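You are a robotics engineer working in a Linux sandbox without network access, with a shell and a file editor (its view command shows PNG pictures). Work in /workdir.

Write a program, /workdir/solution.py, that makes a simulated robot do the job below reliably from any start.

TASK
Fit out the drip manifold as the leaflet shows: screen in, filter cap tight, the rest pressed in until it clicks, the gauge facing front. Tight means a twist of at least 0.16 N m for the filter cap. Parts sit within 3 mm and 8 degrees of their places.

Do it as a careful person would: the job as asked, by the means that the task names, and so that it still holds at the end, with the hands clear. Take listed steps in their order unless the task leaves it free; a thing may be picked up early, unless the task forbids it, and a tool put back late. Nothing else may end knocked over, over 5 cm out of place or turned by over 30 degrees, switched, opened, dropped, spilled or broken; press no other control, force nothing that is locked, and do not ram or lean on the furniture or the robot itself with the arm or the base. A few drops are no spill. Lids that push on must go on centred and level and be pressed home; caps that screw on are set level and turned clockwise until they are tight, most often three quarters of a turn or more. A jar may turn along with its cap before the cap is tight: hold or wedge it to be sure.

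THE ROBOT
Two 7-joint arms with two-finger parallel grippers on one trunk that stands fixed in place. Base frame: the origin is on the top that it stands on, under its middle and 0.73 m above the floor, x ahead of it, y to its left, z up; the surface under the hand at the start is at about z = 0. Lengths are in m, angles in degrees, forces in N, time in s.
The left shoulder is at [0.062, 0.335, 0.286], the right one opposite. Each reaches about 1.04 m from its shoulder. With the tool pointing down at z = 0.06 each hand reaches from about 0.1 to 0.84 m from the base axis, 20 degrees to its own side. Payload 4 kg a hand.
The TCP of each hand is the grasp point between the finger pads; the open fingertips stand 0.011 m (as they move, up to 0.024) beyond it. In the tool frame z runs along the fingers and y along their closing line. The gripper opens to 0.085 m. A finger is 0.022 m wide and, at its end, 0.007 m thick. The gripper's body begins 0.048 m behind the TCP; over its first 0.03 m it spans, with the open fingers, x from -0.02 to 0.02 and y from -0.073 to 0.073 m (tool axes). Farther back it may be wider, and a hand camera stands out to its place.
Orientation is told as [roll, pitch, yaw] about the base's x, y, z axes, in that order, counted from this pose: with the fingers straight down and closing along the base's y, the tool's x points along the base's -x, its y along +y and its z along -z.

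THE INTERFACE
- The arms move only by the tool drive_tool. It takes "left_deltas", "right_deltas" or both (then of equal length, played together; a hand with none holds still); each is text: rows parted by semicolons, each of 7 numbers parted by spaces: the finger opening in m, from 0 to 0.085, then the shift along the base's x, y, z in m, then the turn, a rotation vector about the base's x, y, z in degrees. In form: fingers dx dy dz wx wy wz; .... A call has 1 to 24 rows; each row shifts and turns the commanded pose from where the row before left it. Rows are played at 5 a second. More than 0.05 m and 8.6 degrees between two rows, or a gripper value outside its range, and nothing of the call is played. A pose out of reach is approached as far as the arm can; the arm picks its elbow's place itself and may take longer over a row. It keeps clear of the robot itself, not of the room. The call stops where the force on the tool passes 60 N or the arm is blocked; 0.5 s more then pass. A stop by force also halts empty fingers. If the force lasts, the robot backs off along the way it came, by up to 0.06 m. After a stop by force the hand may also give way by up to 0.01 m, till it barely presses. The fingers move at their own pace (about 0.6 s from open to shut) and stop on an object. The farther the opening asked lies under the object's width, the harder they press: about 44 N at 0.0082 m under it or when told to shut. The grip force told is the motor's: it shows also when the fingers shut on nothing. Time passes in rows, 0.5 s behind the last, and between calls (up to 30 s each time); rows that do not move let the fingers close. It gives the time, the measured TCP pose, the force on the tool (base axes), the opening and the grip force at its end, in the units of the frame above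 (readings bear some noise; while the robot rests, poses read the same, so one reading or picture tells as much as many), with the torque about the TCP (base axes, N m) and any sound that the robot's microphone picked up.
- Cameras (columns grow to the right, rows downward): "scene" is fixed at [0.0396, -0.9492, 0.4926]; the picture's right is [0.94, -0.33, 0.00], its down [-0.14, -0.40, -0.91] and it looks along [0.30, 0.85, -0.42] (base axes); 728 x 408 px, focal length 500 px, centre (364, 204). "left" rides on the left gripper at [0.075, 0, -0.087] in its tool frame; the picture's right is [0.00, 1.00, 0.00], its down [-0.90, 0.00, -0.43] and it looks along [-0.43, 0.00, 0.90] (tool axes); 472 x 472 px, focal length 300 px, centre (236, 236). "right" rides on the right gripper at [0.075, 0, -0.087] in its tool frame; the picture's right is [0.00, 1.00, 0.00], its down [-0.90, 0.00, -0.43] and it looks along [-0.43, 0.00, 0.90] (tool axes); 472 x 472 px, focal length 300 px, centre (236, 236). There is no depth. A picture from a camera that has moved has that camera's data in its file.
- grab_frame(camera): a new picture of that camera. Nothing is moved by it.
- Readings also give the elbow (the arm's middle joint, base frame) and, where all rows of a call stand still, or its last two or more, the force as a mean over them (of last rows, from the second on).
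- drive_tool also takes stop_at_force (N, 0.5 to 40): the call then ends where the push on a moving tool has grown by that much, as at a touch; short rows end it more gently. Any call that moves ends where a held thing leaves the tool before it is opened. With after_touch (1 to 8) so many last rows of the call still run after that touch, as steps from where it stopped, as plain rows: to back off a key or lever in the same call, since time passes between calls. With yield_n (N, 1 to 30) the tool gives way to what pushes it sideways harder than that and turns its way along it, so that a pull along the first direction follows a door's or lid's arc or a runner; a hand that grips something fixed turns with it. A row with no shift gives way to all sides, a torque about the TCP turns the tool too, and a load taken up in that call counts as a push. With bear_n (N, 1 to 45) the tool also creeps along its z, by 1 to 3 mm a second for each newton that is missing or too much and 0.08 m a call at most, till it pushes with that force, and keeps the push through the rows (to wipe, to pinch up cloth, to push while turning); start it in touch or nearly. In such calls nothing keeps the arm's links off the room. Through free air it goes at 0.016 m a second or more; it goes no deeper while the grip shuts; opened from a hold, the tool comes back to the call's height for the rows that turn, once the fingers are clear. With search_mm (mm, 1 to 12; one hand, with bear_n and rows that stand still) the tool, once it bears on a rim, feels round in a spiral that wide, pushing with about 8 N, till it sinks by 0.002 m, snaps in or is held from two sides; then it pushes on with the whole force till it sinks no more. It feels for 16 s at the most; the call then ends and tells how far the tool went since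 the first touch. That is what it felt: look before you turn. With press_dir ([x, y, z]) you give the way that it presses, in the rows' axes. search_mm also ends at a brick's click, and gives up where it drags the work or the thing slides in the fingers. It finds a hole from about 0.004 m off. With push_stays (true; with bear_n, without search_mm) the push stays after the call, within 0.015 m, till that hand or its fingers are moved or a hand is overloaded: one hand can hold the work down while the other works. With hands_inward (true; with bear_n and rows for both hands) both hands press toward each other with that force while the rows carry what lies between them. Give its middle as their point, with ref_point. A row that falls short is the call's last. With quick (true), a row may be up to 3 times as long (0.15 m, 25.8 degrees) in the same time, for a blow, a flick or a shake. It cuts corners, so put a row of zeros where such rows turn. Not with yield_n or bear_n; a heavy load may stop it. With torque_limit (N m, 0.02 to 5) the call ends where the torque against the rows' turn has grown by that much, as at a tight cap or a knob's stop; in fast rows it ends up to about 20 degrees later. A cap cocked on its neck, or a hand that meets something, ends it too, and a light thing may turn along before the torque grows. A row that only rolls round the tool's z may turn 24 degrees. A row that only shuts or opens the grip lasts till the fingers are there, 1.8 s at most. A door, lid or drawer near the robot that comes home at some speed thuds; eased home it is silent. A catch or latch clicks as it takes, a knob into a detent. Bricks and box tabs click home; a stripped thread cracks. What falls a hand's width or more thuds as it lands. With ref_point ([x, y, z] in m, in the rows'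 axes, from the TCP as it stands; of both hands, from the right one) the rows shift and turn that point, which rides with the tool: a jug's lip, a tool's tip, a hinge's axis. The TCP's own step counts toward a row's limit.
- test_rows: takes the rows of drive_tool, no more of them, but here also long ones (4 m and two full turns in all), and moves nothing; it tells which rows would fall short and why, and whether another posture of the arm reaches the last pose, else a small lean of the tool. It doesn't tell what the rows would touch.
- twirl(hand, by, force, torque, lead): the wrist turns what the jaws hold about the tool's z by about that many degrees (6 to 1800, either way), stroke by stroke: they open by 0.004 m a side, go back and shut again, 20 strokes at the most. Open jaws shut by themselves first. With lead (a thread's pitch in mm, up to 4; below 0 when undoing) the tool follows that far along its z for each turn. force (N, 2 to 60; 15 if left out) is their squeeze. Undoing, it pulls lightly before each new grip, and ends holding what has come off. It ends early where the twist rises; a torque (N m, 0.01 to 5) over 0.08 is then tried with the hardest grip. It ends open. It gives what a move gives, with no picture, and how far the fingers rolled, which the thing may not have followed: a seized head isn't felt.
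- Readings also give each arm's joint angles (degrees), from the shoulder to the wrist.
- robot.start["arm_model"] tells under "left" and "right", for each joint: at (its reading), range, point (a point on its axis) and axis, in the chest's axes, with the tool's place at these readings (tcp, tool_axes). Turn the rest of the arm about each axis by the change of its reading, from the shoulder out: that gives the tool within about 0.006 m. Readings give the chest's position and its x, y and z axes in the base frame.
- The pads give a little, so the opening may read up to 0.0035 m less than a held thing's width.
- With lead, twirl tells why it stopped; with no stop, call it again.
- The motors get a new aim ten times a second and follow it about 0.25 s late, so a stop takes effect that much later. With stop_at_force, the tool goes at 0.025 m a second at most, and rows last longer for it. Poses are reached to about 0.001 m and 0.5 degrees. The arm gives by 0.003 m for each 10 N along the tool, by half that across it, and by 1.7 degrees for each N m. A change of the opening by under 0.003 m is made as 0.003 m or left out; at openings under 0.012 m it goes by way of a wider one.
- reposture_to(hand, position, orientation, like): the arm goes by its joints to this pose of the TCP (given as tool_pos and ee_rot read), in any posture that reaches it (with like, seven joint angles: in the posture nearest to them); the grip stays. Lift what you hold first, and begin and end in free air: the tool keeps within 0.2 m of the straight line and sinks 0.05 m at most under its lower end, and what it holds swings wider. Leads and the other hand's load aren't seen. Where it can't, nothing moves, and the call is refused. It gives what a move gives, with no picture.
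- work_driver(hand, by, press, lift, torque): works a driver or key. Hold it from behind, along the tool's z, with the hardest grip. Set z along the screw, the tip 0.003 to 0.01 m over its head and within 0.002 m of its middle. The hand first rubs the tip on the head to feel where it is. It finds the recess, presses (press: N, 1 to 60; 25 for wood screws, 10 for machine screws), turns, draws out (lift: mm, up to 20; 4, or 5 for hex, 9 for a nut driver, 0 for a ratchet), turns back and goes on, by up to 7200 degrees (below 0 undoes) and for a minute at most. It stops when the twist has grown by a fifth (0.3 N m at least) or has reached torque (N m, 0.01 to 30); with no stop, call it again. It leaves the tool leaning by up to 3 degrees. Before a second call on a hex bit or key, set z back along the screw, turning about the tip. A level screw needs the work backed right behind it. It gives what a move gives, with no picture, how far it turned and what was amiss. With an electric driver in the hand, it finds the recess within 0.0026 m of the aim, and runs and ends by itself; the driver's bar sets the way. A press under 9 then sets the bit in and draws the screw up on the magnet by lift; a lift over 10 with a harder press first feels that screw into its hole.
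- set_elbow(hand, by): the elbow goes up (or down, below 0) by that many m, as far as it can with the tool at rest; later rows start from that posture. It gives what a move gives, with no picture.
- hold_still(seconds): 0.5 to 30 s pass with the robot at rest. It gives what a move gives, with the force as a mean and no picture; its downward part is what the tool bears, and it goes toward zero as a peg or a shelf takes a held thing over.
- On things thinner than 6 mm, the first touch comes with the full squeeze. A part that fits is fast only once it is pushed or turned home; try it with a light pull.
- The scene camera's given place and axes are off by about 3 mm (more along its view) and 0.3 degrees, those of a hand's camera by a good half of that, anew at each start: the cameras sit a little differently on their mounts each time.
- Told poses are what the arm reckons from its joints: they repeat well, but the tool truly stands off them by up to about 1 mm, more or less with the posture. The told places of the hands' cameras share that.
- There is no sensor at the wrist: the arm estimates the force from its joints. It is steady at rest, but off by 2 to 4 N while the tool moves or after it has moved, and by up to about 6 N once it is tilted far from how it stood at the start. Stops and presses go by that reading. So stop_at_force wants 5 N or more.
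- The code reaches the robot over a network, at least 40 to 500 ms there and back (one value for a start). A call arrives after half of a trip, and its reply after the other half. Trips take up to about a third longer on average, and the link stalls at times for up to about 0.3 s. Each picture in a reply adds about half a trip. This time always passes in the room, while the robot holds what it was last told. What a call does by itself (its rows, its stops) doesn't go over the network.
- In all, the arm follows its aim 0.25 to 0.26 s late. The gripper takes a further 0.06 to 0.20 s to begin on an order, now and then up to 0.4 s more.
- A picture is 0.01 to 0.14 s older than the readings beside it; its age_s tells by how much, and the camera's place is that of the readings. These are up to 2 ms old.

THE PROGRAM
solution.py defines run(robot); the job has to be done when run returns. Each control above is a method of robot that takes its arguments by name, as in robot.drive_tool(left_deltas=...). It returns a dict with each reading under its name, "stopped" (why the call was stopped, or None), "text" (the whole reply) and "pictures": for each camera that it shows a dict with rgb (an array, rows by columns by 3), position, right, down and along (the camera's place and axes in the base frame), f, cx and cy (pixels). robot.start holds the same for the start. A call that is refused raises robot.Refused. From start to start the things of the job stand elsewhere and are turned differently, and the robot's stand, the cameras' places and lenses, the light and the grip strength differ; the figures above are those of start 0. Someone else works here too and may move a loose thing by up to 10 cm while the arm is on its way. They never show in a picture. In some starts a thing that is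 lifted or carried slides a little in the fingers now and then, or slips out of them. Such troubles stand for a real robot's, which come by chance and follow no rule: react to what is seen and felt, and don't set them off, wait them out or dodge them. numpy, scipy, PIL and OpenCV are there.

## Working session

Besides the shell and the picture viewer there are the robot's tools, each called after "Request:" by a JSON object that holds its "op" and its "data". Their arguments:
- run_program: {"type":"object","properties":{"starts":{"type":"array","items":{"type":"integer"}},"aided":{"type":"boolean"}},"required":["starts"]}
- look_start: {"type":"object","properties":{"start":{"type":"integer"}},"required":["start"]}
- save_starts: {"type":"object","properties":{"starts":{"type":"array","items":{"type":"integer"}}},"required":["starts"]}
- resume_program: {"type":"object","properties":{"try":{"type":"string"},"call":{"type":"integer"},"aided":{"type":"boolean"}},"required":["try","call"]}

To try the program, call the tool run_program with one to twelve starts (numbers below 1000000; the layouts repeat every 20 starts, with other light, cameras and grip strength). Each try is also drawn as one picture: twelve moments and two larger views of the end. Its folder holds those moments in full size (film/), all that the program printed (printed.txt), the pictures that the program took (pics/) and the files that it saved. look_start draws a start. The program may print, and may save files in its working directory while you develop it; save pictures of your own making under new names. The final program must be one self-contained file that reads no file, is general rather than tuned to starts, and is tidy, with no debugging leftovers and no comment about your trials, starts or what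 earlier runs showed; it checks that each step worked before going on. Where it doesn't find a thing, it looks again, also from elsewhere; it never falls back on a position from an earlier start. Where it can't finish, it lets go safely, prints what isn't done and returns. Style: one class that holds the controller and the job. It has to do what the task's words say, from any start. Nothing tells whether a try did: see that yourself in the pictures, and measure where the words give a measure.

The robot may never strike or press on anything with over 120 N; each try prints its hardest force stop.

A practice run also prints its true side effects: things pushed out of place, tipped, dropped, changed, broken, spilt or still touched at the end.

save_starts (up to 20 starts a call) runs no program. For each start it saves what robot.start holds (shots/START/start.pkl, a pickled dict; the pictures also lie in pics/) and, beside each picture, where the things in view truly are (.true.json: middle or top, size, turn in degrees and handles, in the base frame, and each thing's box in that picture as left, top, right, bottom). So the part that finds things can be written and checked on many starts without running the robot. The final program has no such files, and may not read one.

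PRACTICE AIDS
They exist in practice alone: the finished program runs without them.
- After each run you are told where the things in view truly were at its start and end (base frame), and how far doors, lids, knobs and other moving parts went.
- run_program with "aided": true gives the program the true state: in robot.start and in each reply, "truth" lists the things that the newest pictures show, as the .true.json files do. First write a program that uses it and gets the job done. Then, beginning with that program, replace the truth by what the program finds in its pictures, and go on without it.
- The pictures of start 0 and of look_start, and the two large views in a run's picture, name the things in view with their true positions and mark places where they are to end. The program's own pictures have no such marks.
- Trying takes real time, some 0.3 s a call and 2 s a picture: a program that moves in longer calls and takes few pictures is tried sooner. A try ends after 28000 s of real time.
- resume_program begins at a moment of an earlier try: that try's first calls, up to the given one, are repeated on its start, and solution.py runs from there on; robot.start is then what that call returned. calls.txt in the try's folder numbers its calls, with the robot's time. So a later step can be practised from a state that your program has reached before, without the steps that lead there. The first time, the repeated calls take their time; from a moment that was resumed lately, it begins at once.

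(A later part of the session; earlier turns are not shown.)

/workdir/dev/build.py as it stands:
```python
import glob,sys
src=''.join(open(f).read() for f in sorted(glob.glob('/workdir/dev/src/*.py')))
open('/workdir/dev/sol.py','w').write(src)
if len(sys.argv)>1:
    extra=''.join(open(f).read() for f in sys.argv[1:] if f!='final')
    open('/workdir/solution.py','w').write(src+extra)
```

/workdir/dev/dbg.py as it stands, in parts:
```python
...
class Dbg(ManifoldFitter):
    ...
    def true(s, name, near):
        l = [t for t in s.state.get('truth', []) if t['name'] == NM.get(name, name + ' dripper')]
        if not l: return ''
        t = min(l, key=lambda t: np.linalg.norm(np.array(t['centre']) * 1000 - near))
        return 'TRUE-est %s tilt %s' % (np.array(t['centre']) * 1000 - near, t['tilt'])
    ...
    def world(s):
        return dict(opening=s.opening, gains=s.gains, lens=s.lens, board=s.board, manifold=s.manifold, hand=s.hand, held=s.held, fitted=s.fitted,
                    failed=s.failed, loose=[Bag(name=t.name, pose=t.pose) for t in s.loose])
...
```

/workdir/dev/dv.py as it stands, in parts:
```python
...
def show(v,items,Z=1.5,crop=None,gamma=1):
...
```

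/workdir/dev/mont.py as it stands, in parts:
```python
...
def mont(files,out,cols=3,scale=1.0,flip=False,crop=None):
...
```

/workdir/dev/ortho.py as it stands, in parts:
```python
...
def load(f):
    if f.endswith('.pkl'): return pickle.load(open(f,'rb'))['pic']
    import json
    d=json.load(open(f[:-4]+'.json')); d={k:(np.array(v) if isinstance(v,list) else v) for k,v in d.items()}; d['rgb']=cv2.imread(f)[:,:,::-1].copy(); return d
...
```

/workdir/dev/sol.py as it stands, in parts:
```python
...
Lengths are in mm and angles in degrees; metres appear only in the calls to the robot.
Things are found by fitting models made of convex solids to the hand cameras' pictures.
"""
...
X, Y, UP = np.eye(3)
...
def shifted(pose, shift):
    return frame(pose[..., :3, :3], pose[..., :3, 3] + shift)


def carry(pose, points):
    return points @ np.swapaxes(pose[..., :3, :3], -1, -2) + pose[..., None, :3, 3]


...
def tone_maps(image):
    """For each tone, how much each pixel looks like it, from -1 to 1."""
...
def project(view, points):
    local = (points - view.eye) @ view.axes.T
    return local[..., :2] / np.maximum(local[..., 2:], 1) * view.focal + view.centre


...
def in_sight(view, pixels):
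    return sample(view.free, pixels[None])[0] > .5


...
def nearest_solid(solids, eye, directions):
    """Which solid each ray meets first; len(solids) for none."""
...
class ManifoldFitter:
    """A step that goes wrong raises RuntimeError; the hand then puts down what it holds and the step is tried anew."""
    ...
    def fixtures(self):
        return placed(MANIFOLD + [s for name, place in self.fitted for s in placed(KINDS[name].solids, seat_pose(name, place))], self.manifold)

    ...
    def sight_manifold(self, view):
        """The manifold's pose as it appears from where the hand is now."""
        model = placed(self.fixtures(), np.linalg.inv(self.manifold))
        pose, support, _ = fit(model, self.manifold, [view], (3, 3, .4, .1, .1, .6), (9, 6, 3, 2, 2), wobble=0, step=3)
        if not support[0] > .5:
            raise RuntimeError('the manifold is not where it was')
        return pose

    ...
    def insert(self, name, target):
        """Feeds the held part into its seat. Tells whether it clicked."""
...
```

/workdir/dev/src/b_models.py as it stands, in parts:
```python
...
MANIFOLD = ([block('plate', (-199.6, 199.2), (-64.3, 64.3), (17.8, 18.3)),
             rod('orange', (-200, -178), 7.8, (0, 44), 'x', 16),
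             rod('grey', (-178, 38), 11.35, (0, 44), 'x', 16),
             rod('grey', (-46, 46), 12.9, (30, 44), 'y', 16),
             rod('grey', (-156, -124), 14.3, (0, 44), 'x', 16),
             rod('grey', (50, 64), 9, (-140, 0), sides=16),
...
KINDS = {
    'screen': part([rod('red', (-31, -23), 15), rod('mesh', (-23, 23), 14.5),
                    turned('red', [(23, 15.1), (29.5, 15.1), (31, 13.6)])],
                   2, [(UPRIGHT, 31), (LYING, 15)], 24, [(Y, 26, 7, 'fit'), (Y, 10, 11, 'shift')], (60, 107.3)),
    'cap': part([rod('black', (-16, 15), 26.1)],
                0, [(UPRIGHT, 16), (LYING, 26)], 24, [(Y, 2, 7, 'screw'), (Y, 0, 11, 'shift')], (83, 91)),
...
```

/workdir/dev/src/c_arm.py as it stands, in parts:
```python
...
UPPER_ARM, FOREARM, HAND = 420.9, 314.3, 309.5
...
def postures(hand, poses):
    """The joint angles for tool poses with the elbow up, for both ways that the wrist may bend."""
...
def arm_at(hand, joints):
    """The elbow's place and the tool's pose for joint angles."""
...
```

```bash
cd /workdir; awk '$1>=483' runs/014_start8/log.txt | grep -v "set_e" | cut -c1-250 | head -50; echo; awk '$1>=132 && $1<=147' runs/014_start8/log.txt | cut -c1-330
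```

```text
 483   906 STEP yellow (176, -35)
 487   910   v132 note yel[ 406 -204   19] sto[ 326 -107   27] sto[ 298 -101   32]
 487   910   plan yellow [ 406.2 -203.6   18.6] axis [-9.  4.  0.] t0.77 e0.93 TRUE-est [-0.2  0.6 -0.6] tilt 90 | left cost 4.2 w 19  lean 0 0 [ 472.7 -122.4   35.2] 0.7s
 492   919       drive l {'stop_at_force': 9} p [ 407.6 -205.5   41.4] F [-0.7, 0.9, 1.8] w 31.5 g 0 ["stopped in row 12 (left hand): the force on the tool changed by as much as was asked; the commanded pose now lies on the row's line, as far along a
 492   919   SETBACK RuntimeError: the fingers met something beside the yellow
 497   925   v135 note yel[ 406 -204   19]
 497   925   plan yellow [ 406.2 -203.7   18.5] axis [-9.  4.  0.] t0.65 e0.95 TRUE-est [-0.2  0.7 -0.5] tilt 90 | left cost 5.0 w 22 skew lean 0 0 [ 472.8 -125.7   36. ] 0.7s
 501   937       drive l {'stop_at_force': 9} p [ 412.6 -204.4   36.2] F [0.6, 0.6, 1.9] w 35.7 g 0 []
 503   941   v136 picked w 21.3 g 40 moved [-0.3 -0.1  0.8] q [ 42.  64. -40.  56.  38.  72. 116.]
 506   951       drive l {'stop_at_force': 7} p [ 473.  -125.9   35.7] F [0.0, -1.1, 1.4] w 21.3 g 41 []
 512   957   v138 note yel[ 474 -121   19]
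 512   957   plan yellow [ 474.4 -121.2   18.5] axis [ 1. 10.  0.] t0.79 e0.92 TRUE-est [-0.4  0.2 -0.5] tilt 90 | left cost 1.2 w 19  lean 38 52 seats 0.3s
 516   967       drive l {'stop_at_force': 9} p [ 475.1 -110.9   36.1] F [-1.1, 0.3, 0.6] w 32.1 g 0 []
 518   969   v139 picked w 18.9 g 41 moved [ 0.  -0.1 -0.9] q [  4.  59. -46.  96.  13.  19.  55.]
 520   974   SETBACK RuntimeError: the manifold is not where it was
 523   982       drive l {'stop_at_force': 7} p [ 475.4 -111.1   35.9] F [-2.1, -0.6, 1.7] w 18.9 g 41 []
 530   993   v142 note yel[ 475 -122   19] sto[ 326 -107   27]
 530   993   plan yellow [ 474.6 -121.6   18.5] axis [ 0. 10.  0.] t0.72 e0.98 TRUE-est [ 0.4  0.6 -0.5] tilt 90 | left cost 1.2 w 19  lean 38 52 seats 0.3s
 534  1001       drive l {'stop_at_force': 9} p [ 475.4 -111.4   37.2] F [-0.3, 0.1, 0.3] w 32.4 g 0 []
 536  1004   v143 picked w 18.9 g 41 moved [ 0.2 -0.3  0.2] q [ 24.  49. -11.  96. -58.  30. 114.]
 538  1008   SETBACK RuntimeError: the manifold is not where it was
 541  1016       drive l {'stop_at_force': 7} p [ 475.4 -111.7   37.1] F [-2.8, -0.3, 2.5] w 18.9 g 40 []
 547  1024   v146 note yel[ 474 -124   19]
 547  1024   plan yellow [ 474.4 -123.9   18.5] axis [ 0. 10.  0.] t0.76 e0.97 TRUE-est [ 0.6 -0.1 -0.5] tilt 90 | left cost 1.2 w 19  lean 38 52 seats 0.3s
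 551  1032       drive l {'stop_at_force': 9} p [ 474.6 -114.1   37.7] F [-0.4, -0.7, 0.9] w 31.5 g 0 []
 553  1035   v147 picked w 18.9 g 41 moved [-0.4 -0.7  0.5] q [ 25.  48.  -9.  96. -60.  31. 114.]
 555  1039   SETBACK RuntimeError: the manifold is not where it was
 558  1048       drive l {'stop_at_force': 7} p [ 474.3 -114.    37.4] F [-0.8, -0.6, 1.6] w 18.9 g 41 []
 564  1054   v150 note yel[ 474 -124   19] sto[ 326 -107   27]
 564  1054   plan yellow [ 473.6 -124.1   18.5] axis [ 0. 10.  0.] t0.71 e0.96 TRUE-est [ 0.4  0.1 -0.5] tilt 90 | left cost 1.2 w 19  lean 38 52 seats 0.3s
 568  1061       drive l {'stop_at_force': 9} p [ 473.5 -114.7   37.3] F [-1.4, 0.9, -0.3] w 31.5 g 0 []
 570  1064   v151 picked w 18.9 g 41 moved [-0.6 -1.   0.5] q [ 26.  48.  -9.  97. -61.  30. 115.]
 572  1068   SETBACK RuntimeError: the manifold is not where it was
 575  1077       drive l {'stop_at_force': 7} p [ 473.4 -115.5   37.2] F [-1.7, -0.7, 3.4] w 18.9 g 41 []
 581  1083   v154 note yel[ 473 -125   19]
 581  1083   plan yellow [ 472.8 -125.2   18.5] axis [ 0. 10.  0.] t0.75 e0.96 TRUE-est [ 0.2  0.2 -0.5] tilt 90 | left cost 1.2 w 19  lean 38 52 seats 0.3s
 585  1091       drive l {'stop_at_force': 9} p [ 473.1 -114.8   35.7] F [0.0, 0.8, 0.6] w 32.4 g 0 []
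 587  1093   v155 picked w 18.9 g 41 moved [-1.1 -0.8 -1.1] q [ 26.  48.  -8.  97. -62.  31. 115.]
 589  1098   SETBACK RuntimeError: the manifold is not where it was
 592  1106       drive l {'stop_at_force': 7} p [ 473.  -115.3   36. ] F [-0.1, -0.8, 0.8] w 18.9 g 41 []
 598  1113   v158 note yel[ 472 -125   19] sto[ 326 -107   27]
 598  1113   plan yellow [ 472.1 -125.1   18.5] axis [ 0. 10.  0.] t0.77 e0.96 TRUE-est [-0.1  0.1 -0.5] tilt 90 | left cost 1.2 w 19  lean 38 52 seats 0.3s
 602  1121       drive l {'stop_at_force': 9} p [ 472.6 -115.1   36.9] F [-1.7, -0.3, -0.4] w 31.5 g 0 []
 604  1123   v159 picked w 18.9 g 41 moved [ 0.  -0.4  0. ] q [ 27.  48.  -7.  97. -62.  31. 115.]
 606  1128   SETBACK RuntimeError: the manifold is not where it was
 609  1136       drive l {'stop_at_force': 7} p [ 472.9 -115.5   37. ] F [-0.6, -0.4, 0.2] w 18.9 g 41 []
 615  1143   v162 note yel[ 472 -125   19]
 615  1143   plan yellow [ 472.3 -124.9   18.5] axis [ 0. 10.  0.] t0.76 e0.97 TRUE-est [ 0.7 -0.1 -0.5] tilt 90 | left cost 1.2 w 19  lean 38 52 seats 0.3s
 619  1151       drive l {'stop_at_force': 9} p [ 473.1 -115.9   36.9] F [0.1, 0.1, 1.2] w 32.1 g 0 []
 621  1154   v163 picked w 18.9 g 41 moved [ 0.5 -1.5  0. ] q [ 27.  48.  -7.  96. -62.  31. 114.]

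 132   324   v34 picked w 15.3 g 41 moved [ 1.2  0.1 -0.7] q [ 56.  60.  28.  57. -34.  71.   0.]
 134   327   v35 line inhand [-2.3 -0.8 -1. ] [-0.7  3.2  0.1] TRUE-est [1.1 1.  0. ] tilt 3 target [326.5 122.8  90.7] corr [ 1.8  3.1 -0.9] q [ 71.  41.  20.  87. -16.  55.  44.]
 136   331       drive r {'stop_at_force': 6} p [326.6 122.9  97.6] F [2.0, 0.7, 1.3] w 15.3 g 41 ["stopped in row 10 (right hand): the force on the tool changed by as much as was asked; the commanded pose now lies on the row's line, as far along as "]
 137   332       drive r {'stop_at_force': 7} p [326.6 122.9  97.6] F [2.1, 0.8, 1.2] w 15.3 g 41 ["stopped in row 4 (right hand): the force on the tool changed by as much as was asked; the commanded pose now lies on the row's line, as far along as t"]
 137   332   SETBACK RuntimeError: the handle did not go in
 140   338       drive r {'stop_at_force': 7} p [476.6 156.5  35.6] F [2.0, 1.4, 0.8] w 15.3 g 41 []
 143   342       set_e r {'by': 0.3} p [477.4 156.5  80.8] F [0.9, 0.8, 0.5] w 20.7 g 0 ['right hand out of reach, approached as far as the arm can: row 1']
 147   346   v37 note gau[393 241  45] han[473 158  20]
 147   346   plan handle [472.5 158.3  20.4] axis [ 1. -1. 10.] t0.87 e0.74 TRUE-est [ 0.5 -0.3 -1.4] tilt 0 | right cost 0.8 w 14  lean 7 0 seats 0.2s
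```

```bash
cd /workdir; cat dev/dv.py; cat dev/mont.py; cat tmp/t12.py
```

```text
import sys; sys.path.insert(0,'/workdir/dev')
from sol import *
import pickle,glob,time,os
from mont import mont
np.set_printoptions(precision=2,suppress=True,linewidth=200)
def tool_of(st,h): return frame(Rotation.from_euler('xyz',st[h+'_ee_rot'],degrees=True).as_matrix()@DOWN,np.array(st[h+'_tool_pos'])*1000)
def mkview(f,gain=None,h=None):
    d=pickle.load(open(f,'rb')); p=d['pic']; st=d['st']
    h=h or min(SIDE,key=lambda h:np.linalg.norm(np.array(st[h+'_tool_pos'])-p['position']))
    v=Bag(hand=h,raw=p['rgb'],image=p['rgb'].astype('f4'),eye=np.array(p['position'])*1000,axes=Rotation.from_matrix([p['right'],p['down'],p['along']]).as_matrix(),focal=p['f'],centre=np.array([p['cx'],p['cy']])-.5,st=st,name=os.path.basename(f)[:-4],tool=tool_of(st,h))
    fi,li,bo=gripper(min(85,st[h+'_width']*1000)); v.mask=paint(fi+li+bo[:1],v.tool,v)>0
    free=~grown(v.mask,6); free[:4]=free[-4:]=False; free[:,:4]=free[:,-4:]=False; v.free=free.astype('f4')
    return v
def balance(V):
    for h in SIDE:
        W=[v for v in V if v.hand==h]
        if not W: continue
        g=next(x for x in (white_balance(v.raw) for v in sorted(W,key=lambda v:v.name not in ('s_right1','s_left1'))) if x is not None)
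        for v in V:
            if v.hand==h: v.image=(v.raw*g).astype('f4'); v.tones=tone_maps(v.image); v.gain=g
def show(v,items,Z=1.5,crop=None,gamma=1):
    im=cv2.resize((255*(v.image[:,:,::-1].clip(0,255)/255)**gamma).astype('u1'),None,fx=Z,fy=Z,interpolation=cv2.INTER_CUBIC); U=[]
    for solids,pose in items:
        P=outline(placed(solids,pose),v,1.5)[0]
        if len(P):
            u=(project(v,P)+.5)*Z-.5; U.append(u)
            for x in u: cv2.circle(im,tuple(np.round(x).astype(int)),0,(255,0,255),-1)
    if crop and U:
        c=np.vstack(U); c=(c.min(0)+c.max(0))/2; im=cv2.getRectSubPix(im,(crop,crop),tuple(map(float,c)))
    return im
def truth(V): 
    T={}
    for v in V:
        for t in v.st.get('truth',[]): T[(t['name'],tuple(t['centre']))]=t
    return list(T.values())
import sys,cv2,numpy as np
def mont(files,out,cols=3,scale=1.0,flip=False,crop=None):
    ims=[]
    for f in files:
        im=cv2.imread(f) if isinstance(f,str) else f
        if crop: im=im[crop[1]:crop[3],crop[0]:crop[2]]
        if flip: im=im[::-1,::-1]
        if scale!=1: im=cv2.resize(im,None,fx=scale,fy=scale,interpolation=cv2.INTER_CUBIC if scale>1 else cv2.INTER_AREA)
        ims.append(np.ascontiguousarray(im))
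    H=max(i.shape[0] for i in ims);W=max(i.shape[1] for i in ims)
    ims=[cv2.copyMakeBorder(i,0,H-i.shape[0],0,W-i.shape[1],0) for i in ims]
    while len(ims)%cols: ims.append(np.zeros_like(ims[0]))
    cv2.imwrite(out,np.vstack([np.hstack(ims[i:i+cols]) for i in range(0,len(ims),cols)]))
if __name__=='__main__':
    import argparse
    a=argparse.ArgumentParser();a.add_argument('files',nargs='+');a.add_argument('-o',default='/workdir/tmp/a.png');a.add_argument('-c',type=int,default=3);a.add_argument('-s',type=float,default=1);a.add_argument('-f',action='store_true');a.add_argument('--crop',type=int,nargs=4)
    a=a.parse_args();mont(a.files,a.o,a.c,a.s,a.f,a.crop)
import sys; sys.path.insert(0,'/workdir/dev')
from dv import *
import json
NM={'filter screen':'screen','filter cap':'cap','valve handle':'handle','pressure gauge':'gauge','blue dripper':'blue','green dripper':'green','yellow dripper':'yellow','black stopper':'stopper'}
rng=np.random.default_rng(int(sys.argv[1])); OUT=pickle.load(open('/workdir/tmp/parts.pkl','rb'))
def lean(p): return round(np.degrees(np.arccos(min(1,-p[2,2]))))
def why(F,thing):
    G=grasps(thing.name); P=(alike(KINDS[thing.name],thing.pose)[:,None]@G.poses).reshape(-1,4,4); w=np.tile(G.widths,len(P)//len(G.widths)); ok=(P[:,2,2]<-.56)&(abs(P[:,2,1])<.38); P=P[ok]; w=w[ok]
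    maps=relief(F.obstacles(thing))
    for h in SIDE:
        e=F.effort(h,P); e2=F.effort(h,shifted(P,60*UP)); ok=np.isfinite(e+e2)
        H=np.array([[headroom(m[0],c,p[None])[0] for m,c in zip(maps,gripper_skin(x,PLAY))] for p,x in zip(P[ok],w[ok])]).reshape(-1,3)
        print('   ',h,len(P),np.isfinite(e).sum(),ok.sum(),[(int(w[ok][i]),lean(P[ok][i]),H[i].round(1).tolist()) for i in np.argsort(-H.min(1))[:4]])
for i in map(int,sys.argv[2:]):
    th={}
    for c in ['scene','left','right']:
        for t in json.load(open(f'/workdir/shots/{i}/pics/000_{c}.true.json'))['things']: th[(t['name'],tuple(t.get('centre',())))]=t
    T={t['name']:t for t in th.values()}; s=pickle.load(open(f'/workdir/shots/{i}/start.pkl','rb'))
    F=ManifoldFitter(Bag(start=s)); F.hand='left'
    F.board=frame(position=np.array(T['manifold work board']['centre'])*(1000,1000,0)); F.manifold=frame(about(UP,T['drip manifold']['yaw']),np.array(T['drip manifold']['centre'])*1000-(0,0,43))
    for t in th.values():
        if t['name'] in NM:
            n=NM[t['name']]; k=KINDS[n]; yaw=t['yaw'] if not k.round else rng.uniform(0,360); c=np.array(t['centre'])*1000
            p=frame(about(UP,yaw)@about(X,float(t['tilt'])),c)
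            if 100+i in OUT and k.round: p=min((r[3] for r in OUT[100+i] if r[0]==n),key=lambda p:np.linalg.norm(p[:3,3]-c)).copy(); p[:3,3]=c; p[:3,:3]=p[:3,:3] if t['tilt']>30 else np.eye(3)
            if t['tilt']==90: h=[h for r,h in k.rests if abs(r[2,2])<.1][0]; p[2,3]=h+(9 if c[2]>13 else 0)
            F.loose.append(Bag(name=n,pose=levelled(k,p)))
    o=[]; t0=time.time()
    for name,place in STEPS:
        th=[t for t in F.loose if t.name==name]
        if th:
            thing=min(th,key=lambda t:F.plan(t,place,True).cost); txt=name[:3]+':'
            for k in range(4):
                P=F.plan(thing,place)
                if P.cost==np.inf:
                    txt+='NONE'+str(thing.pose[:3,3].round())+str(thing.pose[:3,2]); break
                F.hand=P.hand; txt+=f"{P.hand[0]}w{P.width}{'s' if P.skew else ''},{lean(P.pick)}>{lean(P.target)}({P.cost:.1f}) "
                if P.seats: break
                thing.pose=levelled(KINDS[name],P.target@np.linalg.inv(P.grasp))
            o.append(txt); F.loose=[t for t in F.loose if t is not thing]
        F.fitted.append((name,place))
    print(i,'%.0fs'%(time.time()-t0),*o)
```

```bash
cd /workdir; cat >> dev/dv.py <<'EOF'
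def ld(run,n):
    d=pickle.load(open(f'/workdir/runs/{run}/v{n:03d}.pkl','rb')); v=Bag(**d['view']); v.image=v.image.astype('f4'); v.free=v.free.astype('f4'); v.tones=tone_maps(v.image); v.tool=d['tool']; v.truth=d['truth']; v.world=Bag(**d['world']); return v
def fitter(v):
    F=ManifoldFitter.__new__(ManifoldFitter); vars(F).update(vars(v.world)); return F
EOF
python3 dev/build.py; cd runs/014_start8; python3 ../../dev/mont.py v034.png v035.png v038.png v017.png v112.png v140.png -f
```

```text
(no output)
```

View /workdir/tmp/a.png

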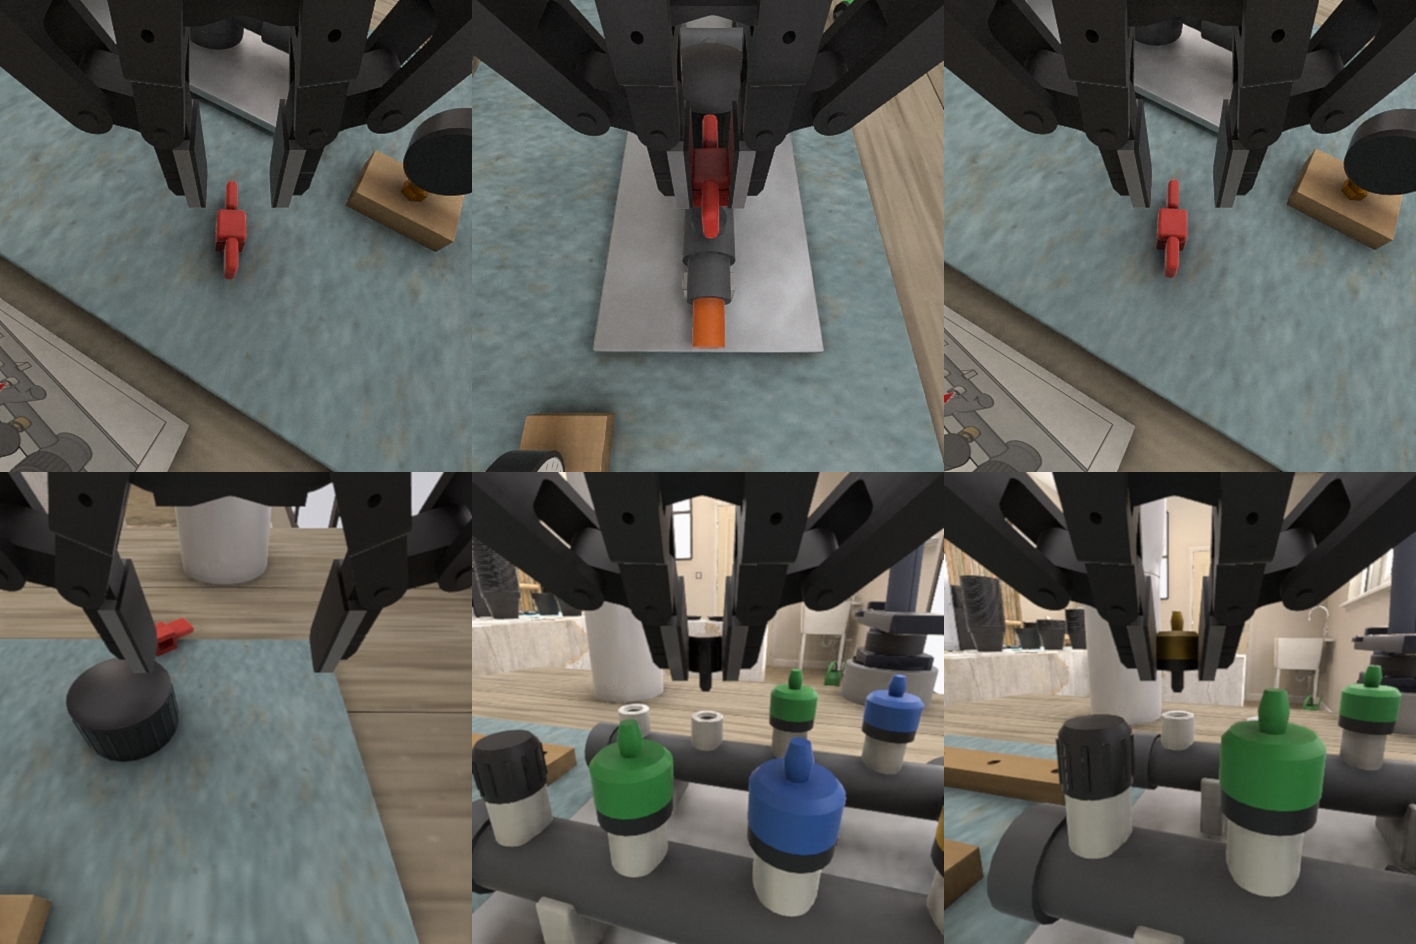

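```bash
cd /workdir; python3 - <<'EOF'
import json
d=json.load(open('shots/8/pics/000_left.true.json'))
print(d.keys())
for t in d['things']:
    if t['name'] in('valve handle','drip manifold','black stopper','pressure gauge'): print(t)
EOF
ls start0 start0/pics; cat runs/014_start8/printed.txt | tail -5; ls runs/014_start8/film
```

```text
dict_keys(['time_s', 'things'])
{'name': 'drip manifold', 'centre': [0.325, -0.02, 0.043], 'size': [0.4, 0.13, 0.068], 'yaw': -90.0, 'tilt': 0, 'foot_top_z': [0.009, 0.077], 'box': [0, 0, 272, 116]}
{'name': 'valve handle', 'centre': [0.214, 0.287, 0.017], 'size': [0.052, 0.015, 0.02], 'yaw': -53.0, 'tilt': 90, 'foot_top_z': [0.009, 0.024]}
{'name': 'pressure gauge', 'centre': [0.395, 0.24, 0.045], 'size': [0.042, 0.018, 0.064], 'yaw': -90.0, 'tilt': 0, 'foot_top_z': [0.013, 0.077], 'box': [302, 114, 340, 133]}
{'name': 'black stopper', 'centre': [0.457, -0.241, 0.017], 'size': [0.016, 0.016, 0.025], 'yaw': 77.0, 'tilt': 90, 'foot_top_z': [0.009, 0.025]}
{'name': 'black stopper', 'centre': [0.231, -0.118, 0.017], 'size': [0.016, 0.016, 0.025], 'yaw': -60.0, 'tilt': 90, 'foot_top_z': [0.009, 0.025]}
start0:
pics

start0/pics:
000_left.json
000_left.png
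000_right.json
000_right.png
000_scene.json
000_scene.png
Setback: the manifold is not where it was.
Setback: the manifold is not where it was.
Setback: the manifold is not where it was.
Setback: the manifold is not where it was.
Not done: handle at (-140, 0), stopper at (138, -35), yellow at (176, -35)
00_0s.png
01_32s.png
02_75s.png
03_105s.png
04_231s.png
05_288s.png
06_403s.png
07_499s.png
08_687s.png
09_848s.png
10_1106s.png
11_1201s.png
```

View /workdir/runs/014_start8/film.png

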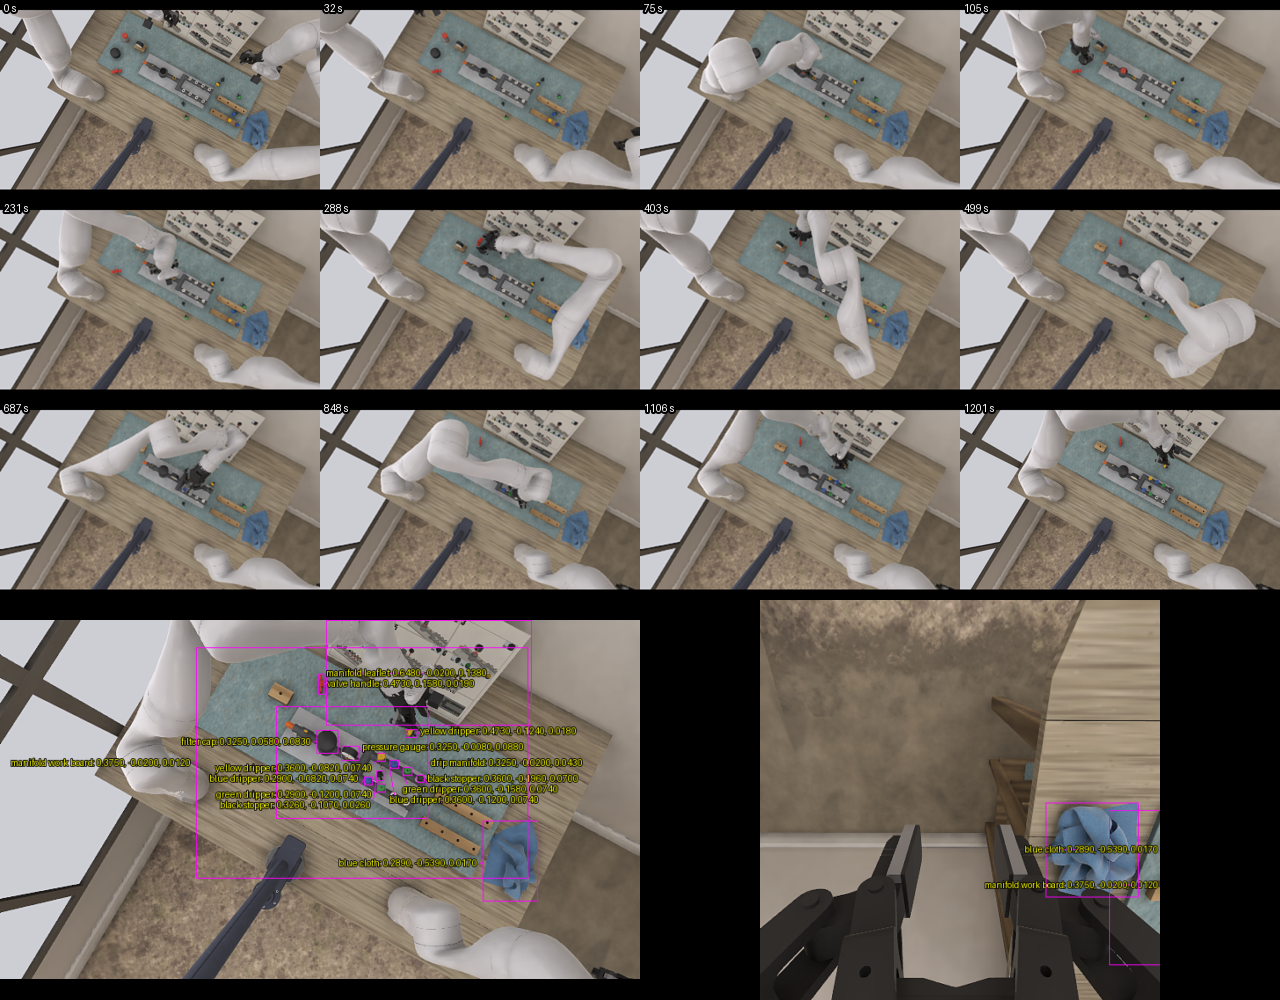

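```bash
cd /workdir; cat > tmp/t20.py <<'EOF'
import sys; sys.path.insert(0,'/workdir/dev')
from dv import *
C=[]
for run in('014_start8','014_start16'):
  for f in sorted(glob.glob(f'runs/{run}/v*.pkl')):
    n=int(f[-7:-4])
    if n<10: continue
    v=ld(run,n); M=v.world.manifold; p=carry(M,np.array([[-140,0,69.]]))
    u=project(v,p); d=np.linalg.norm(p[0]-v.eye)
    if ((p-v.eye)@v.axes[2])[0]>30 and in_sight(v,u)[0] and nearest_solid(fitter(v).fixtures(),v.eye,p-v.eye)[0]==6: C.append((d,run,n,v,u[0]))
C.sort(key=lambda c:c[0]); ims=[]
for d,run,n,v,u in C[:8]:
    F=fitter(v)
    try: M=F.sight_manifold(v)
    except RuntimeError: M=F.manifold
    Z=d/25
    im=show(v,[(MANIFOLD[4:7],M)],Z=Z); u=project(v,carry(M,np.array([[-140,0,66.]])))[0]
    ims.append(cv2.getRectSubPix(im,(340,340),tuple(map(float,(u+.5)*Z-.5)))); print(run,n,d,carry(np.linalg.inv(M),v.eye[None]))
mont(ims,'tmp/a.png',4,flip=True)
EOF
python3 tmp/t20.py
```

```text
014_start8 35 147.9239218565448 [[-214.33    0.7   196.67]]
014_start16 22 172.3890666511932 [[-60.03  72.03 203.66]]
014_start8 24 172.950292167067 [[-59.55  70.94 203.85]]
014_start16 106 182.79951044983673 [[-47.12  42.21 219.99]]
014_start8 60 191.592561572554 [[-58.87   1.15 242.31]]
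014_start8 33 193.84824143460017 [[-214.65   84.36  226.34]]
014_start16 15 197.39798666714188 [[-59.49  73.56 233.76]]
014_start8 14 198.12693781879267 [[-59.07  72.38 234.37]]
```

View /workdir/tmp/a.png

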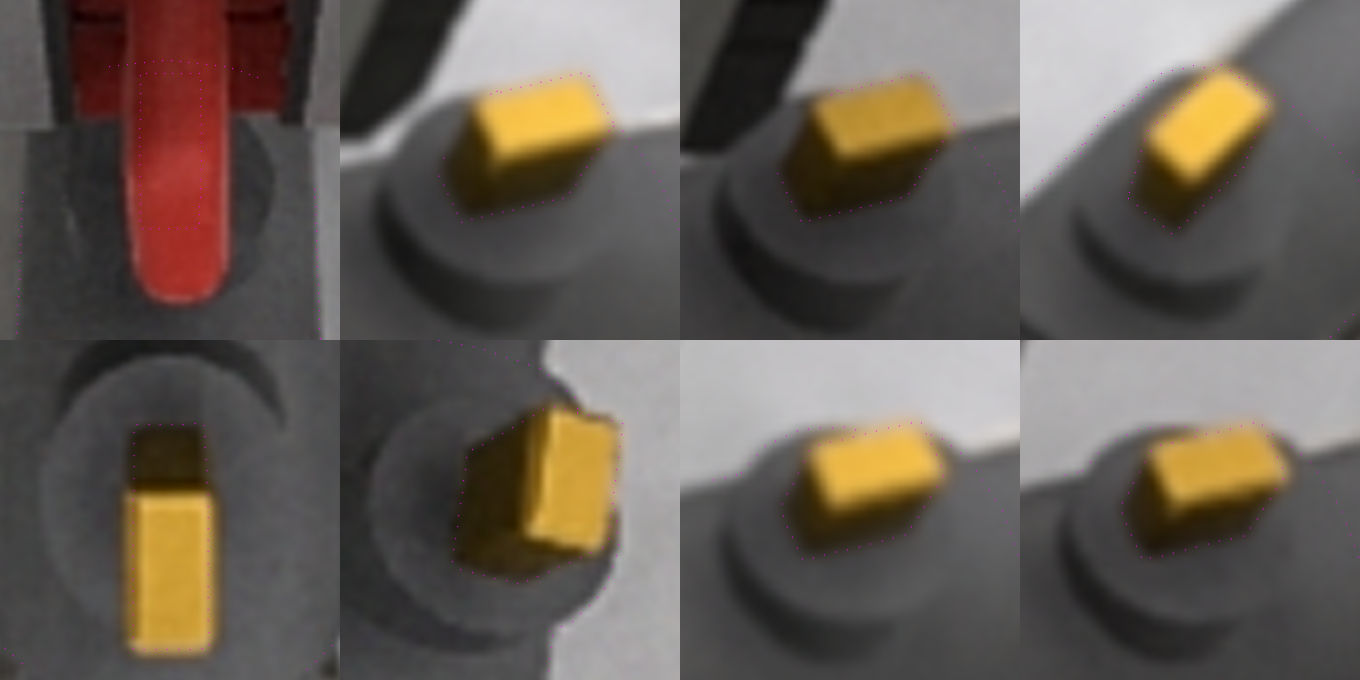

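```bash
cd /workdir; cat > tmp/t21.py <<'EOF'
import sys; sys.path.insert(0,'/workdir/dev')
from dv import *
ims=[]
for n in (26,27,28,29,30,31,32,33,34,36,37,38):
    v=ld('014_start8',n); t=[t for t in v.truth if t['name']=='valve handle'][0]; c=np.array(t['centre'])*1000
    w=ld('014_start8',{26:28,27:28,28:28,29:31,30:31,31:31,32:34,33:34,34:34}.get(n,38)); h=[t for t in w.world.loose if t.name=='handle'][0]
    d=np.linalg.norm(c-v.eye); Z=d/55
    im=show(v,[(KINDS['handle'].solids,h.pose)],Z=Z,gamma=.7); u=project(v,c[None])[0]
    ims.append(cv2.getRectSubPix(im,(340,340),tuple(map(float,(u+.5)*Z-.5)))); print(n,t['centre'],t['yaw'],t['tilt'],carry(np.linalg.inv(h.pose),v.eye[None]))
mont(ims,'tmp/a.png',4,flip=True)
EOF
python3 tmp/t21.py
```

```text
26 [0.214, 0.287, 0.017] -53.0 90 [[185.14 122.91  14.22]]
27 [0.214, 0.287, 0.017] -53.0 90 [[144.03 123.38 117.95]]
28 [0.214, 0.287, 0.017] -53.0 90 [[  -0.69   81.79 -112.59]]
29 [0.474, 0.162, 0.017] 0.0 90 [[ 71.95 211.11 -22.03]]
30 [0.474, 0.162, 0.017] 0.0 90 [[ 16.01 210.78  72.88]]
31 [0.474, 0.162, 0.017] 0.0 90 [[ -0.9   67.26 128.47]]
32 [0.475, 0.16, 0.019] -150.0 0 [[ 64.1   59.32 203.41]]
33 [0.475, 0.16, 0.019] -150.0 0 [[-42.36  87.01 197.67]]
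34 [0.475, 0.16, 0.019] -150.0 0 [[ 72.36   3.36 144.08]]
36 [0.473, 0.158, 0.019] -152.0 0 [[ 51.88 -27.99 211.44]]
37 [0.473, 0.158, 0.019] -152.0 0 [[ 49.39  80.82 197.79]]
38 [0.473, 0.158, 0.019] -152.0 0 [[ 74.19   3.34 143.52]]
```

View /workdir/tmp/a.png

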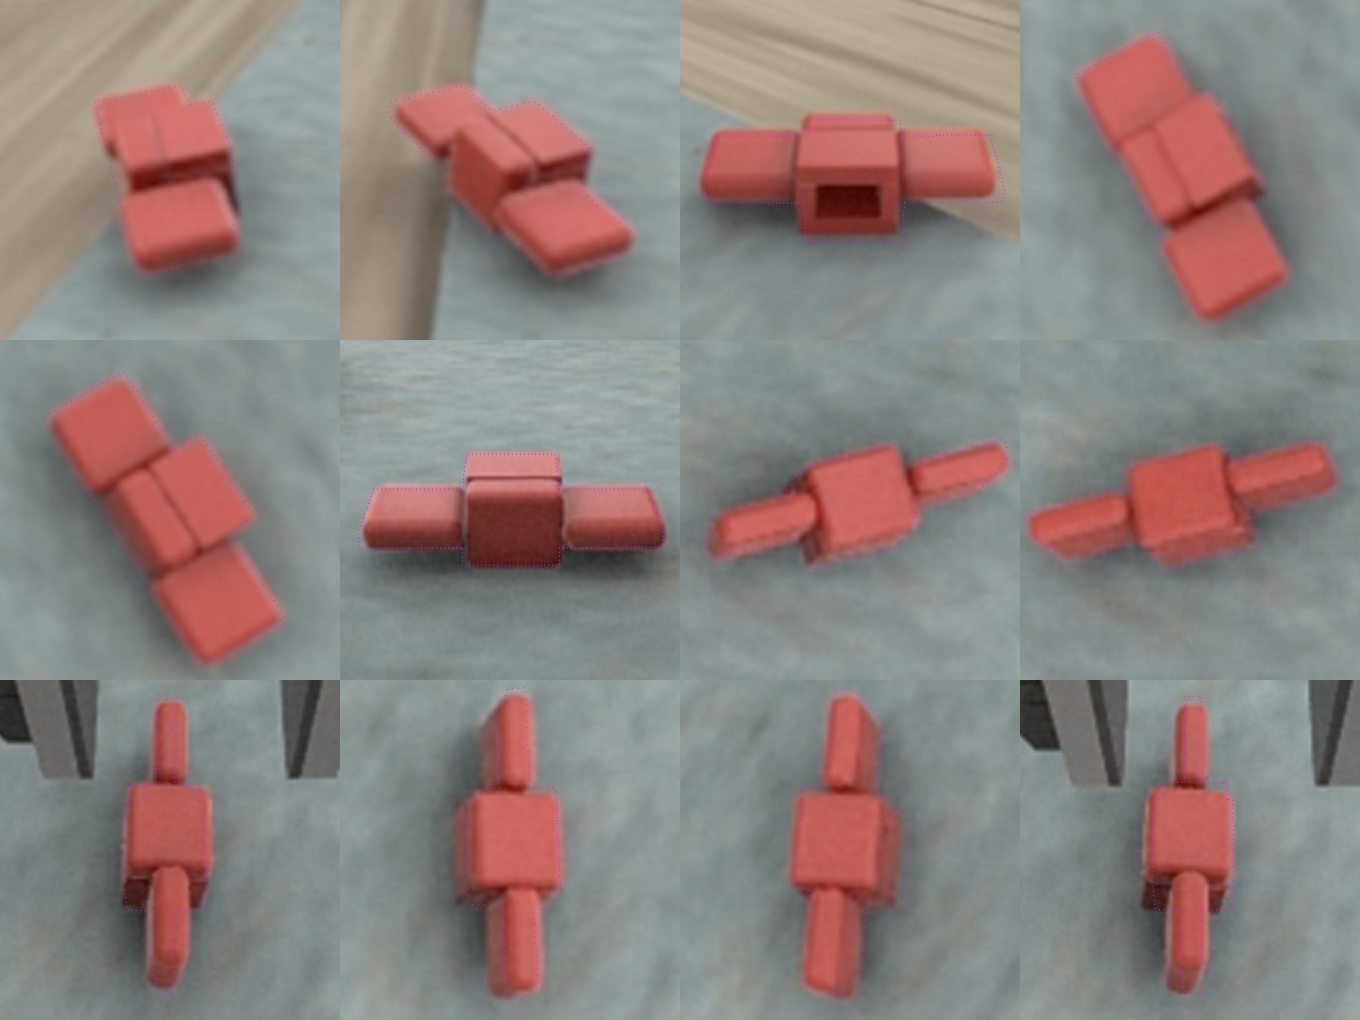

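```bash
cd /workdir; awk '$1>=462 && $1<=480' runs/014_start16/log.txt | cut -c1-330; grep -n "board" runs/014_start16/log.txt | head -2;  sed -n 470,476p runs/014_start16/calls.txt | cut -c1-400; ls runs/014_start16/film
```

```text
 463   897   v108 note blu[ 407 -345   19] sto[395 -86  17] yel[ 328 -311   19] sto[302 -91  27]
 464   900       set_e r {'by': 0.3} p [ 395.1 -248.8  183.5] F [0.0, 1.2, -0.8] w 85.2 g 0 ['right hand out of reach, approached as far as the arm can: row 1']
 468   904   v110 note sto[444  -4  17] gre[ 539 -142   19] sto[396 -89  20]
 468   904   plan stopper [395.6 -89.1  20.2] axis [10.  2. -1.] t0.98 e0.62 TRUE-est [-0.6  1.1 -0.2] tilt 107 | right cost 3.4 w 16  lean 36 32 [475.3  67.   37.1] 0.8s
 472   911       drive r {} p [414.2 -86.4  66.6] F [2.0, 3.9, -1.7] w 28.9 g 0 ['the right forearm leant on something, up to 5 N']
 473   914       drive r {'stop_at_force': 9} p [414.6 -84.7  39.2] F [1.1, 3.7, -0.9] w 28.9 g 0 ['the right forearm leant on something, up to 17 N']
 474   915       drive r {} p [414.5 -84.7  39.1] F [1.3, 3.8, -0.9] w 15.6 g 20 ['the right forearm leant on something, up to 4 N']
 475   916   v111 picked w 15.6 g 20 moved [ 3.5  1.7 -0.1] q [ 21.  68. -11.  56.  -5. 103. -20.]
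 477   922       drive r {'stop_at_force': 7} p [475.3  67.5  41.4] F [1.3, 0.9, 1.2] w 15.6 g 20 ["stopped in row 6 (right hand): the force on the tool changed by as much as was asked; the commanded pose now lies on the row's line, as far along as t"]
4:  23    41 board [375.3  81.2] man [325.1  80.1   0.1] [ -0.1   0.  -90. ] {'left': array([-0.4, -0.8,  1.7, -0.1, -0.1,  0.1]), 'right': array([ 0.5,  1.1,  0.1, -0.1, -0. ,  0.1])}
470 909.3 s drive_tool
471 909.5 s grab_frame
472 910.8 s drive_tool
473 913.8 s drive_tool
474 914.9 s drive_tool
475 916.3 s drive_tool
476 920.1 s drive_tool
00_0s.png
01_39s.png
02_65s.png
03_107s.png
04_237s.png
05_296s.png
06_410s.png
07_509s.png
08_702s.png
09_960s.png
10_1068s.png
11_1214s.png
```

```bash
cd /workdir; cat > tmp/t22.py <<'EOF'
import sys; sys.path.insert(0,'/workdir/dev')
from dv import *
v=ld('014_start16',111); T=shifted(v.tool,-42*UP); j=postures('right',T)[0]; print(j, T); e,_=arm_at('right',j); w=T[:3,3]-HAND*T[:3,2]; print('elbow',e,'wrist',w, 'board',v.world.board[:3,3])
import json
d=json.load(open('shots/16/pics/000_scene.true.json'))
for t in d['things']:
    if 'leaf' in t['name'] or 'board' in t['name']: print(t)
s=pickle.load(open('shots/16/start.pkl','rb')); print(s['arm_model']['right'])
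EOF
python3 tmp/t22.py; python3 dev/mont.py shots/16/pics/000_scene.png -s 2 -c 1
```

```text
[-27.29  59.5   72.42  10.45  82.88  13.  ] [[  0.8    0.17  -0.58 410.7 ]
 [  0.14  -0.99  -0.1  -86.4 ]
 [ -0.59  -0.    -0.81  39.1 ]
 [  0.     0.     0.     1.  ]]
elbow [ 382.29 -163.73  499.44] wrist [590.15 -56.5  289.49] board [375.29  81.23   0.01]
{'name': 'manifold leaflet', 'centre': [0.648, 0.08, 0.138], 'size': [0.42, 0.174, 0.275], 'yaw': -90.0, 'tilt': 0, 'foot_top_z': [0.0, 0.275], 'box': [258, 0, 469, 110]}
{'name': 'manifold work board', 'centre': [0.375, 0.08, 0.012], 'size': [0.86, 0.34, 0.024], 'yaw': -90.0, 'tilt': 0, 'foot_top_z': [0.0, 0.024], 'box': [153, 92, 544, 270]}
{'at': [-12.43, 17.1, -47.01, 87.83, 12.59, 80.47, 144.56], 'range': [[-175.0, 175.0], [-126.0, 126.0], [-175.0, 175.0], [2.0, 145.0], [-175.0, 175.0], [-117.0, 117.0], [-175.0, 175.0]], 'point': [[0.06, -0.33, -0.1283], [0.0588, -0.3352, 0.0], [0.1179, -0.3548, 0.2011], [0.1748, -0.3629, 0.4036], [0.339, -0.2386, 0.3707], [0.4241, -0.1779, 0.3533], [0.4242, -0.1777, 0.1859]], 'axis': [[0.0, 0.0, 1.0], [0.2152, 0.9766, 0.0], [-0.2871, 0.0633, -0.9558], [-0.5361, 0.8163, 0.215], [-0.8041, -0.5713, 0.1641], [-0.5792, 0.8152, 0.0001], [-0.0011, -0.0009, 1.0]], 'slides': [False, False, False, False, False, False, False], 'tcp': [0.4244, -0.1775, 0.0438], 'tool_axes': [[-1.0, 0.0009, -0.0011], [0.0009, 1.0, 0.0009], [0.0011, 0.0009, -1.0]]}
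```

View /workdir/tmp/a.png

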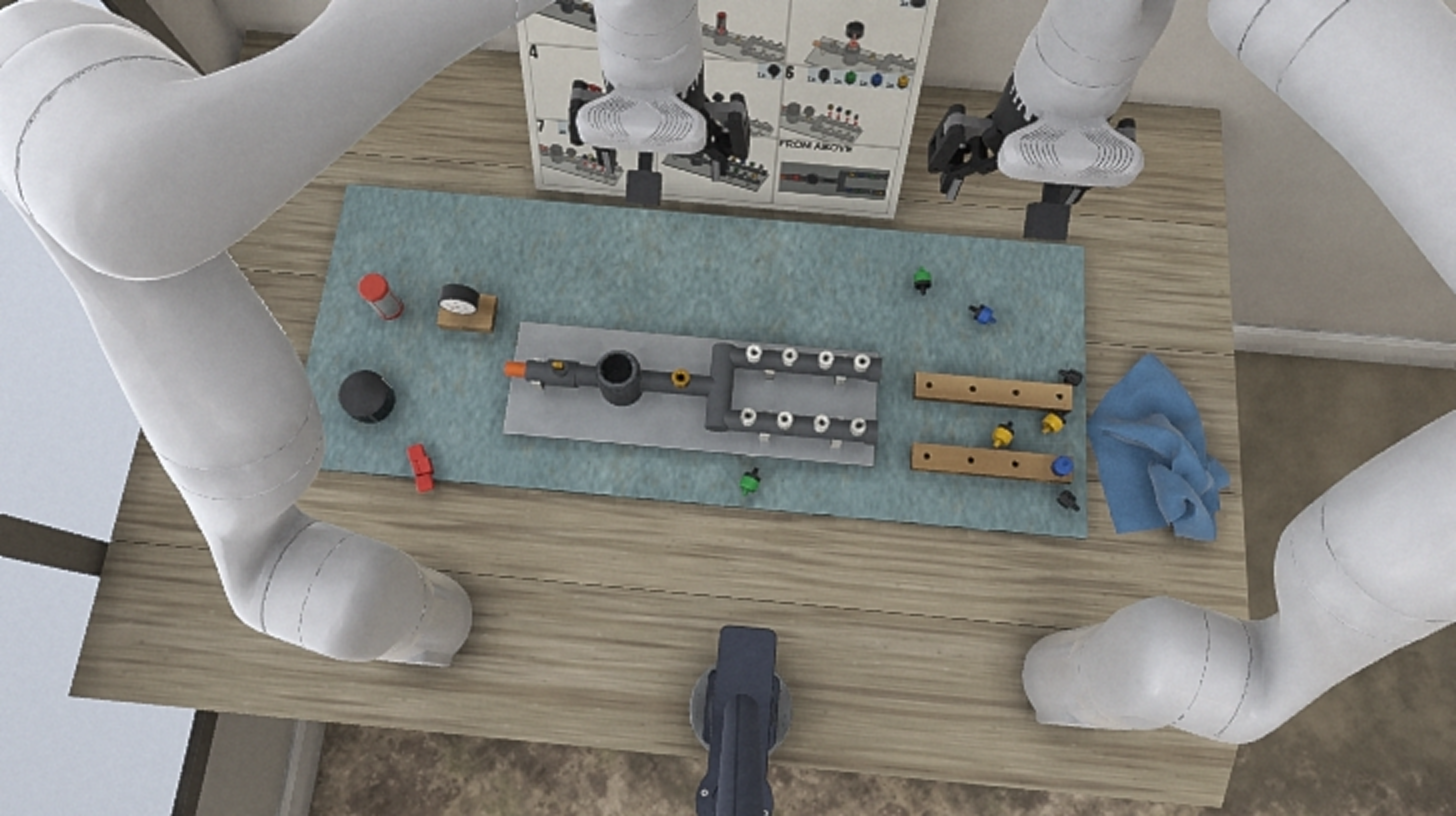

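```bash
cd /workdir; cat > tmp/t23.py <<'EOF'
import sys; sys.path.insert(0,'/workdir/dev')
from dv import *
import json
ims=[]
for i in range(20):
    s=pickle.load(open(f'shots/{i}/start.pkl','rb')); p=s['pictures']['scene']
    T={t['name']:t for t in json.load(open(f'shots/{i}/pics/000_scene.true.json'))['things']}
    L=T.get('manifold leaflet'); B=T['manifold work board']
    print(i,np.round(p['position'],2),L and (np.round(np.subtract(L['centre'],B['centre'])*1000),L['size'],L['yaw']))
    if L and abs(p['position'][1])>.6 and len(ims)<4:
        v=Bag(eye=np.array(p['position'])*1000,axes=np.array([p['right'],p['down'],p['along']]),focal=p['f'],centre=np.array([p['cx'],p['cy']])-.5)
        im=p['rgb'][:,:,::-1].copy(); b=np.array(B['centre'])*(1000,1000,0)
        for y in(-210,210):
            u=project(v,b+np.array([[186,y,0],[186+159,y,275],[360,y,0]])).round().astype(int); cv2.polylines(im,[u],True,(255,0,255),1)
        ims.append(im)
mont(ims,'tmp/a.png',2)
EOF
python3 tmp/t23.py
```

```text
0 [ 0.04 -0.95  0.49] (array([279., -24., 126.]), [0.42, 0.174, 0.275], -91.0)
1 [ 0.09 -1.02  0.33] (array([273.,   0., 126.]), [0.42, 0.174, 0.275], -90.0)
2 [-0.8  -1.2   0.63] (array([273.,   0., 126.]), [0.42, 0.174, 0.275], -90.0)
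3 [ 0.09 -0.93  0.38] (array([277.,  25., 126.]), [0.42, 0.174, 0.275], -90.0)
4 [-0.07 -0.21  1.04] (array([283.,   1., 126.]), [0.42, 0.174, 0.275], -90.0)
5 [ 0.1  -0.94  0.5 ] (array([273.,   0., 126.]), [0.42, 0.174, 0.275], -90.0)
6 [ 0.17 -0.78  0.33] (array([279.,  -7., 126.]), [0.42, 0.174, 0.275], -90.0)
7 [ 0.11 -0.96  0.51] (array([284.,   1., 126.]), [0.42, 0.174, 0.275], -90.0)
8 [ 0.1  -0.04  1.07] (array([273.,   0., 126.]), [0.42, 0.174, 0.275], -90.0)
9 [ 0.12 -0.93  0.39] (array([284.,   6., 126.]), [0.42, 0.174, 0.275], -90.0)
10 [0.04 0.23 1.11] (array([273.,   0., 126.]), [0.42, 0.174, 0.275], -90.0)
11 [ 0.06 -0.76  0.52] (array([277., -28., 126.]), [0.42, 0.174, 0.275], -89.0)
12 [-0.15 -1.07  0.51] (array([280., -19., 126.]), [0.42, 0.174, 0.275], -89.0)
13 [ 0.01 -0.8   0.38] (array([277., -16., 126.]), [0.42, 0.174, 0.275], -89.0)
14 [-0.18 -1.1   0.5 ] (array([285.,  15., 126.]), [0.42, 0.174, 0.275], -90.0)
15 [-0.04 -0.08  1.05] (array([277., -37., 126.]), [0.42, 0.174, 0.275], -90.0)
16 [-0.    0.02  1.06] (array([273.,   0., 126.]), [0.42, 0.174, 0.275], -90.0)
17 [ 0.02 -1.    0.67] (array([279., -20., 126.]), [0.42, 0.174, 0.275], -89.0)
18 [ 0.01 -0.91  0.42] (array([283.,  13., 126.]), [0.42, 0.174, 0.275], -90.0)
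19 [ 0.1  -0.88  0.36] (array([282.,  68., 126.]), [0.42, 0.174, 0.275], -90.0)
```

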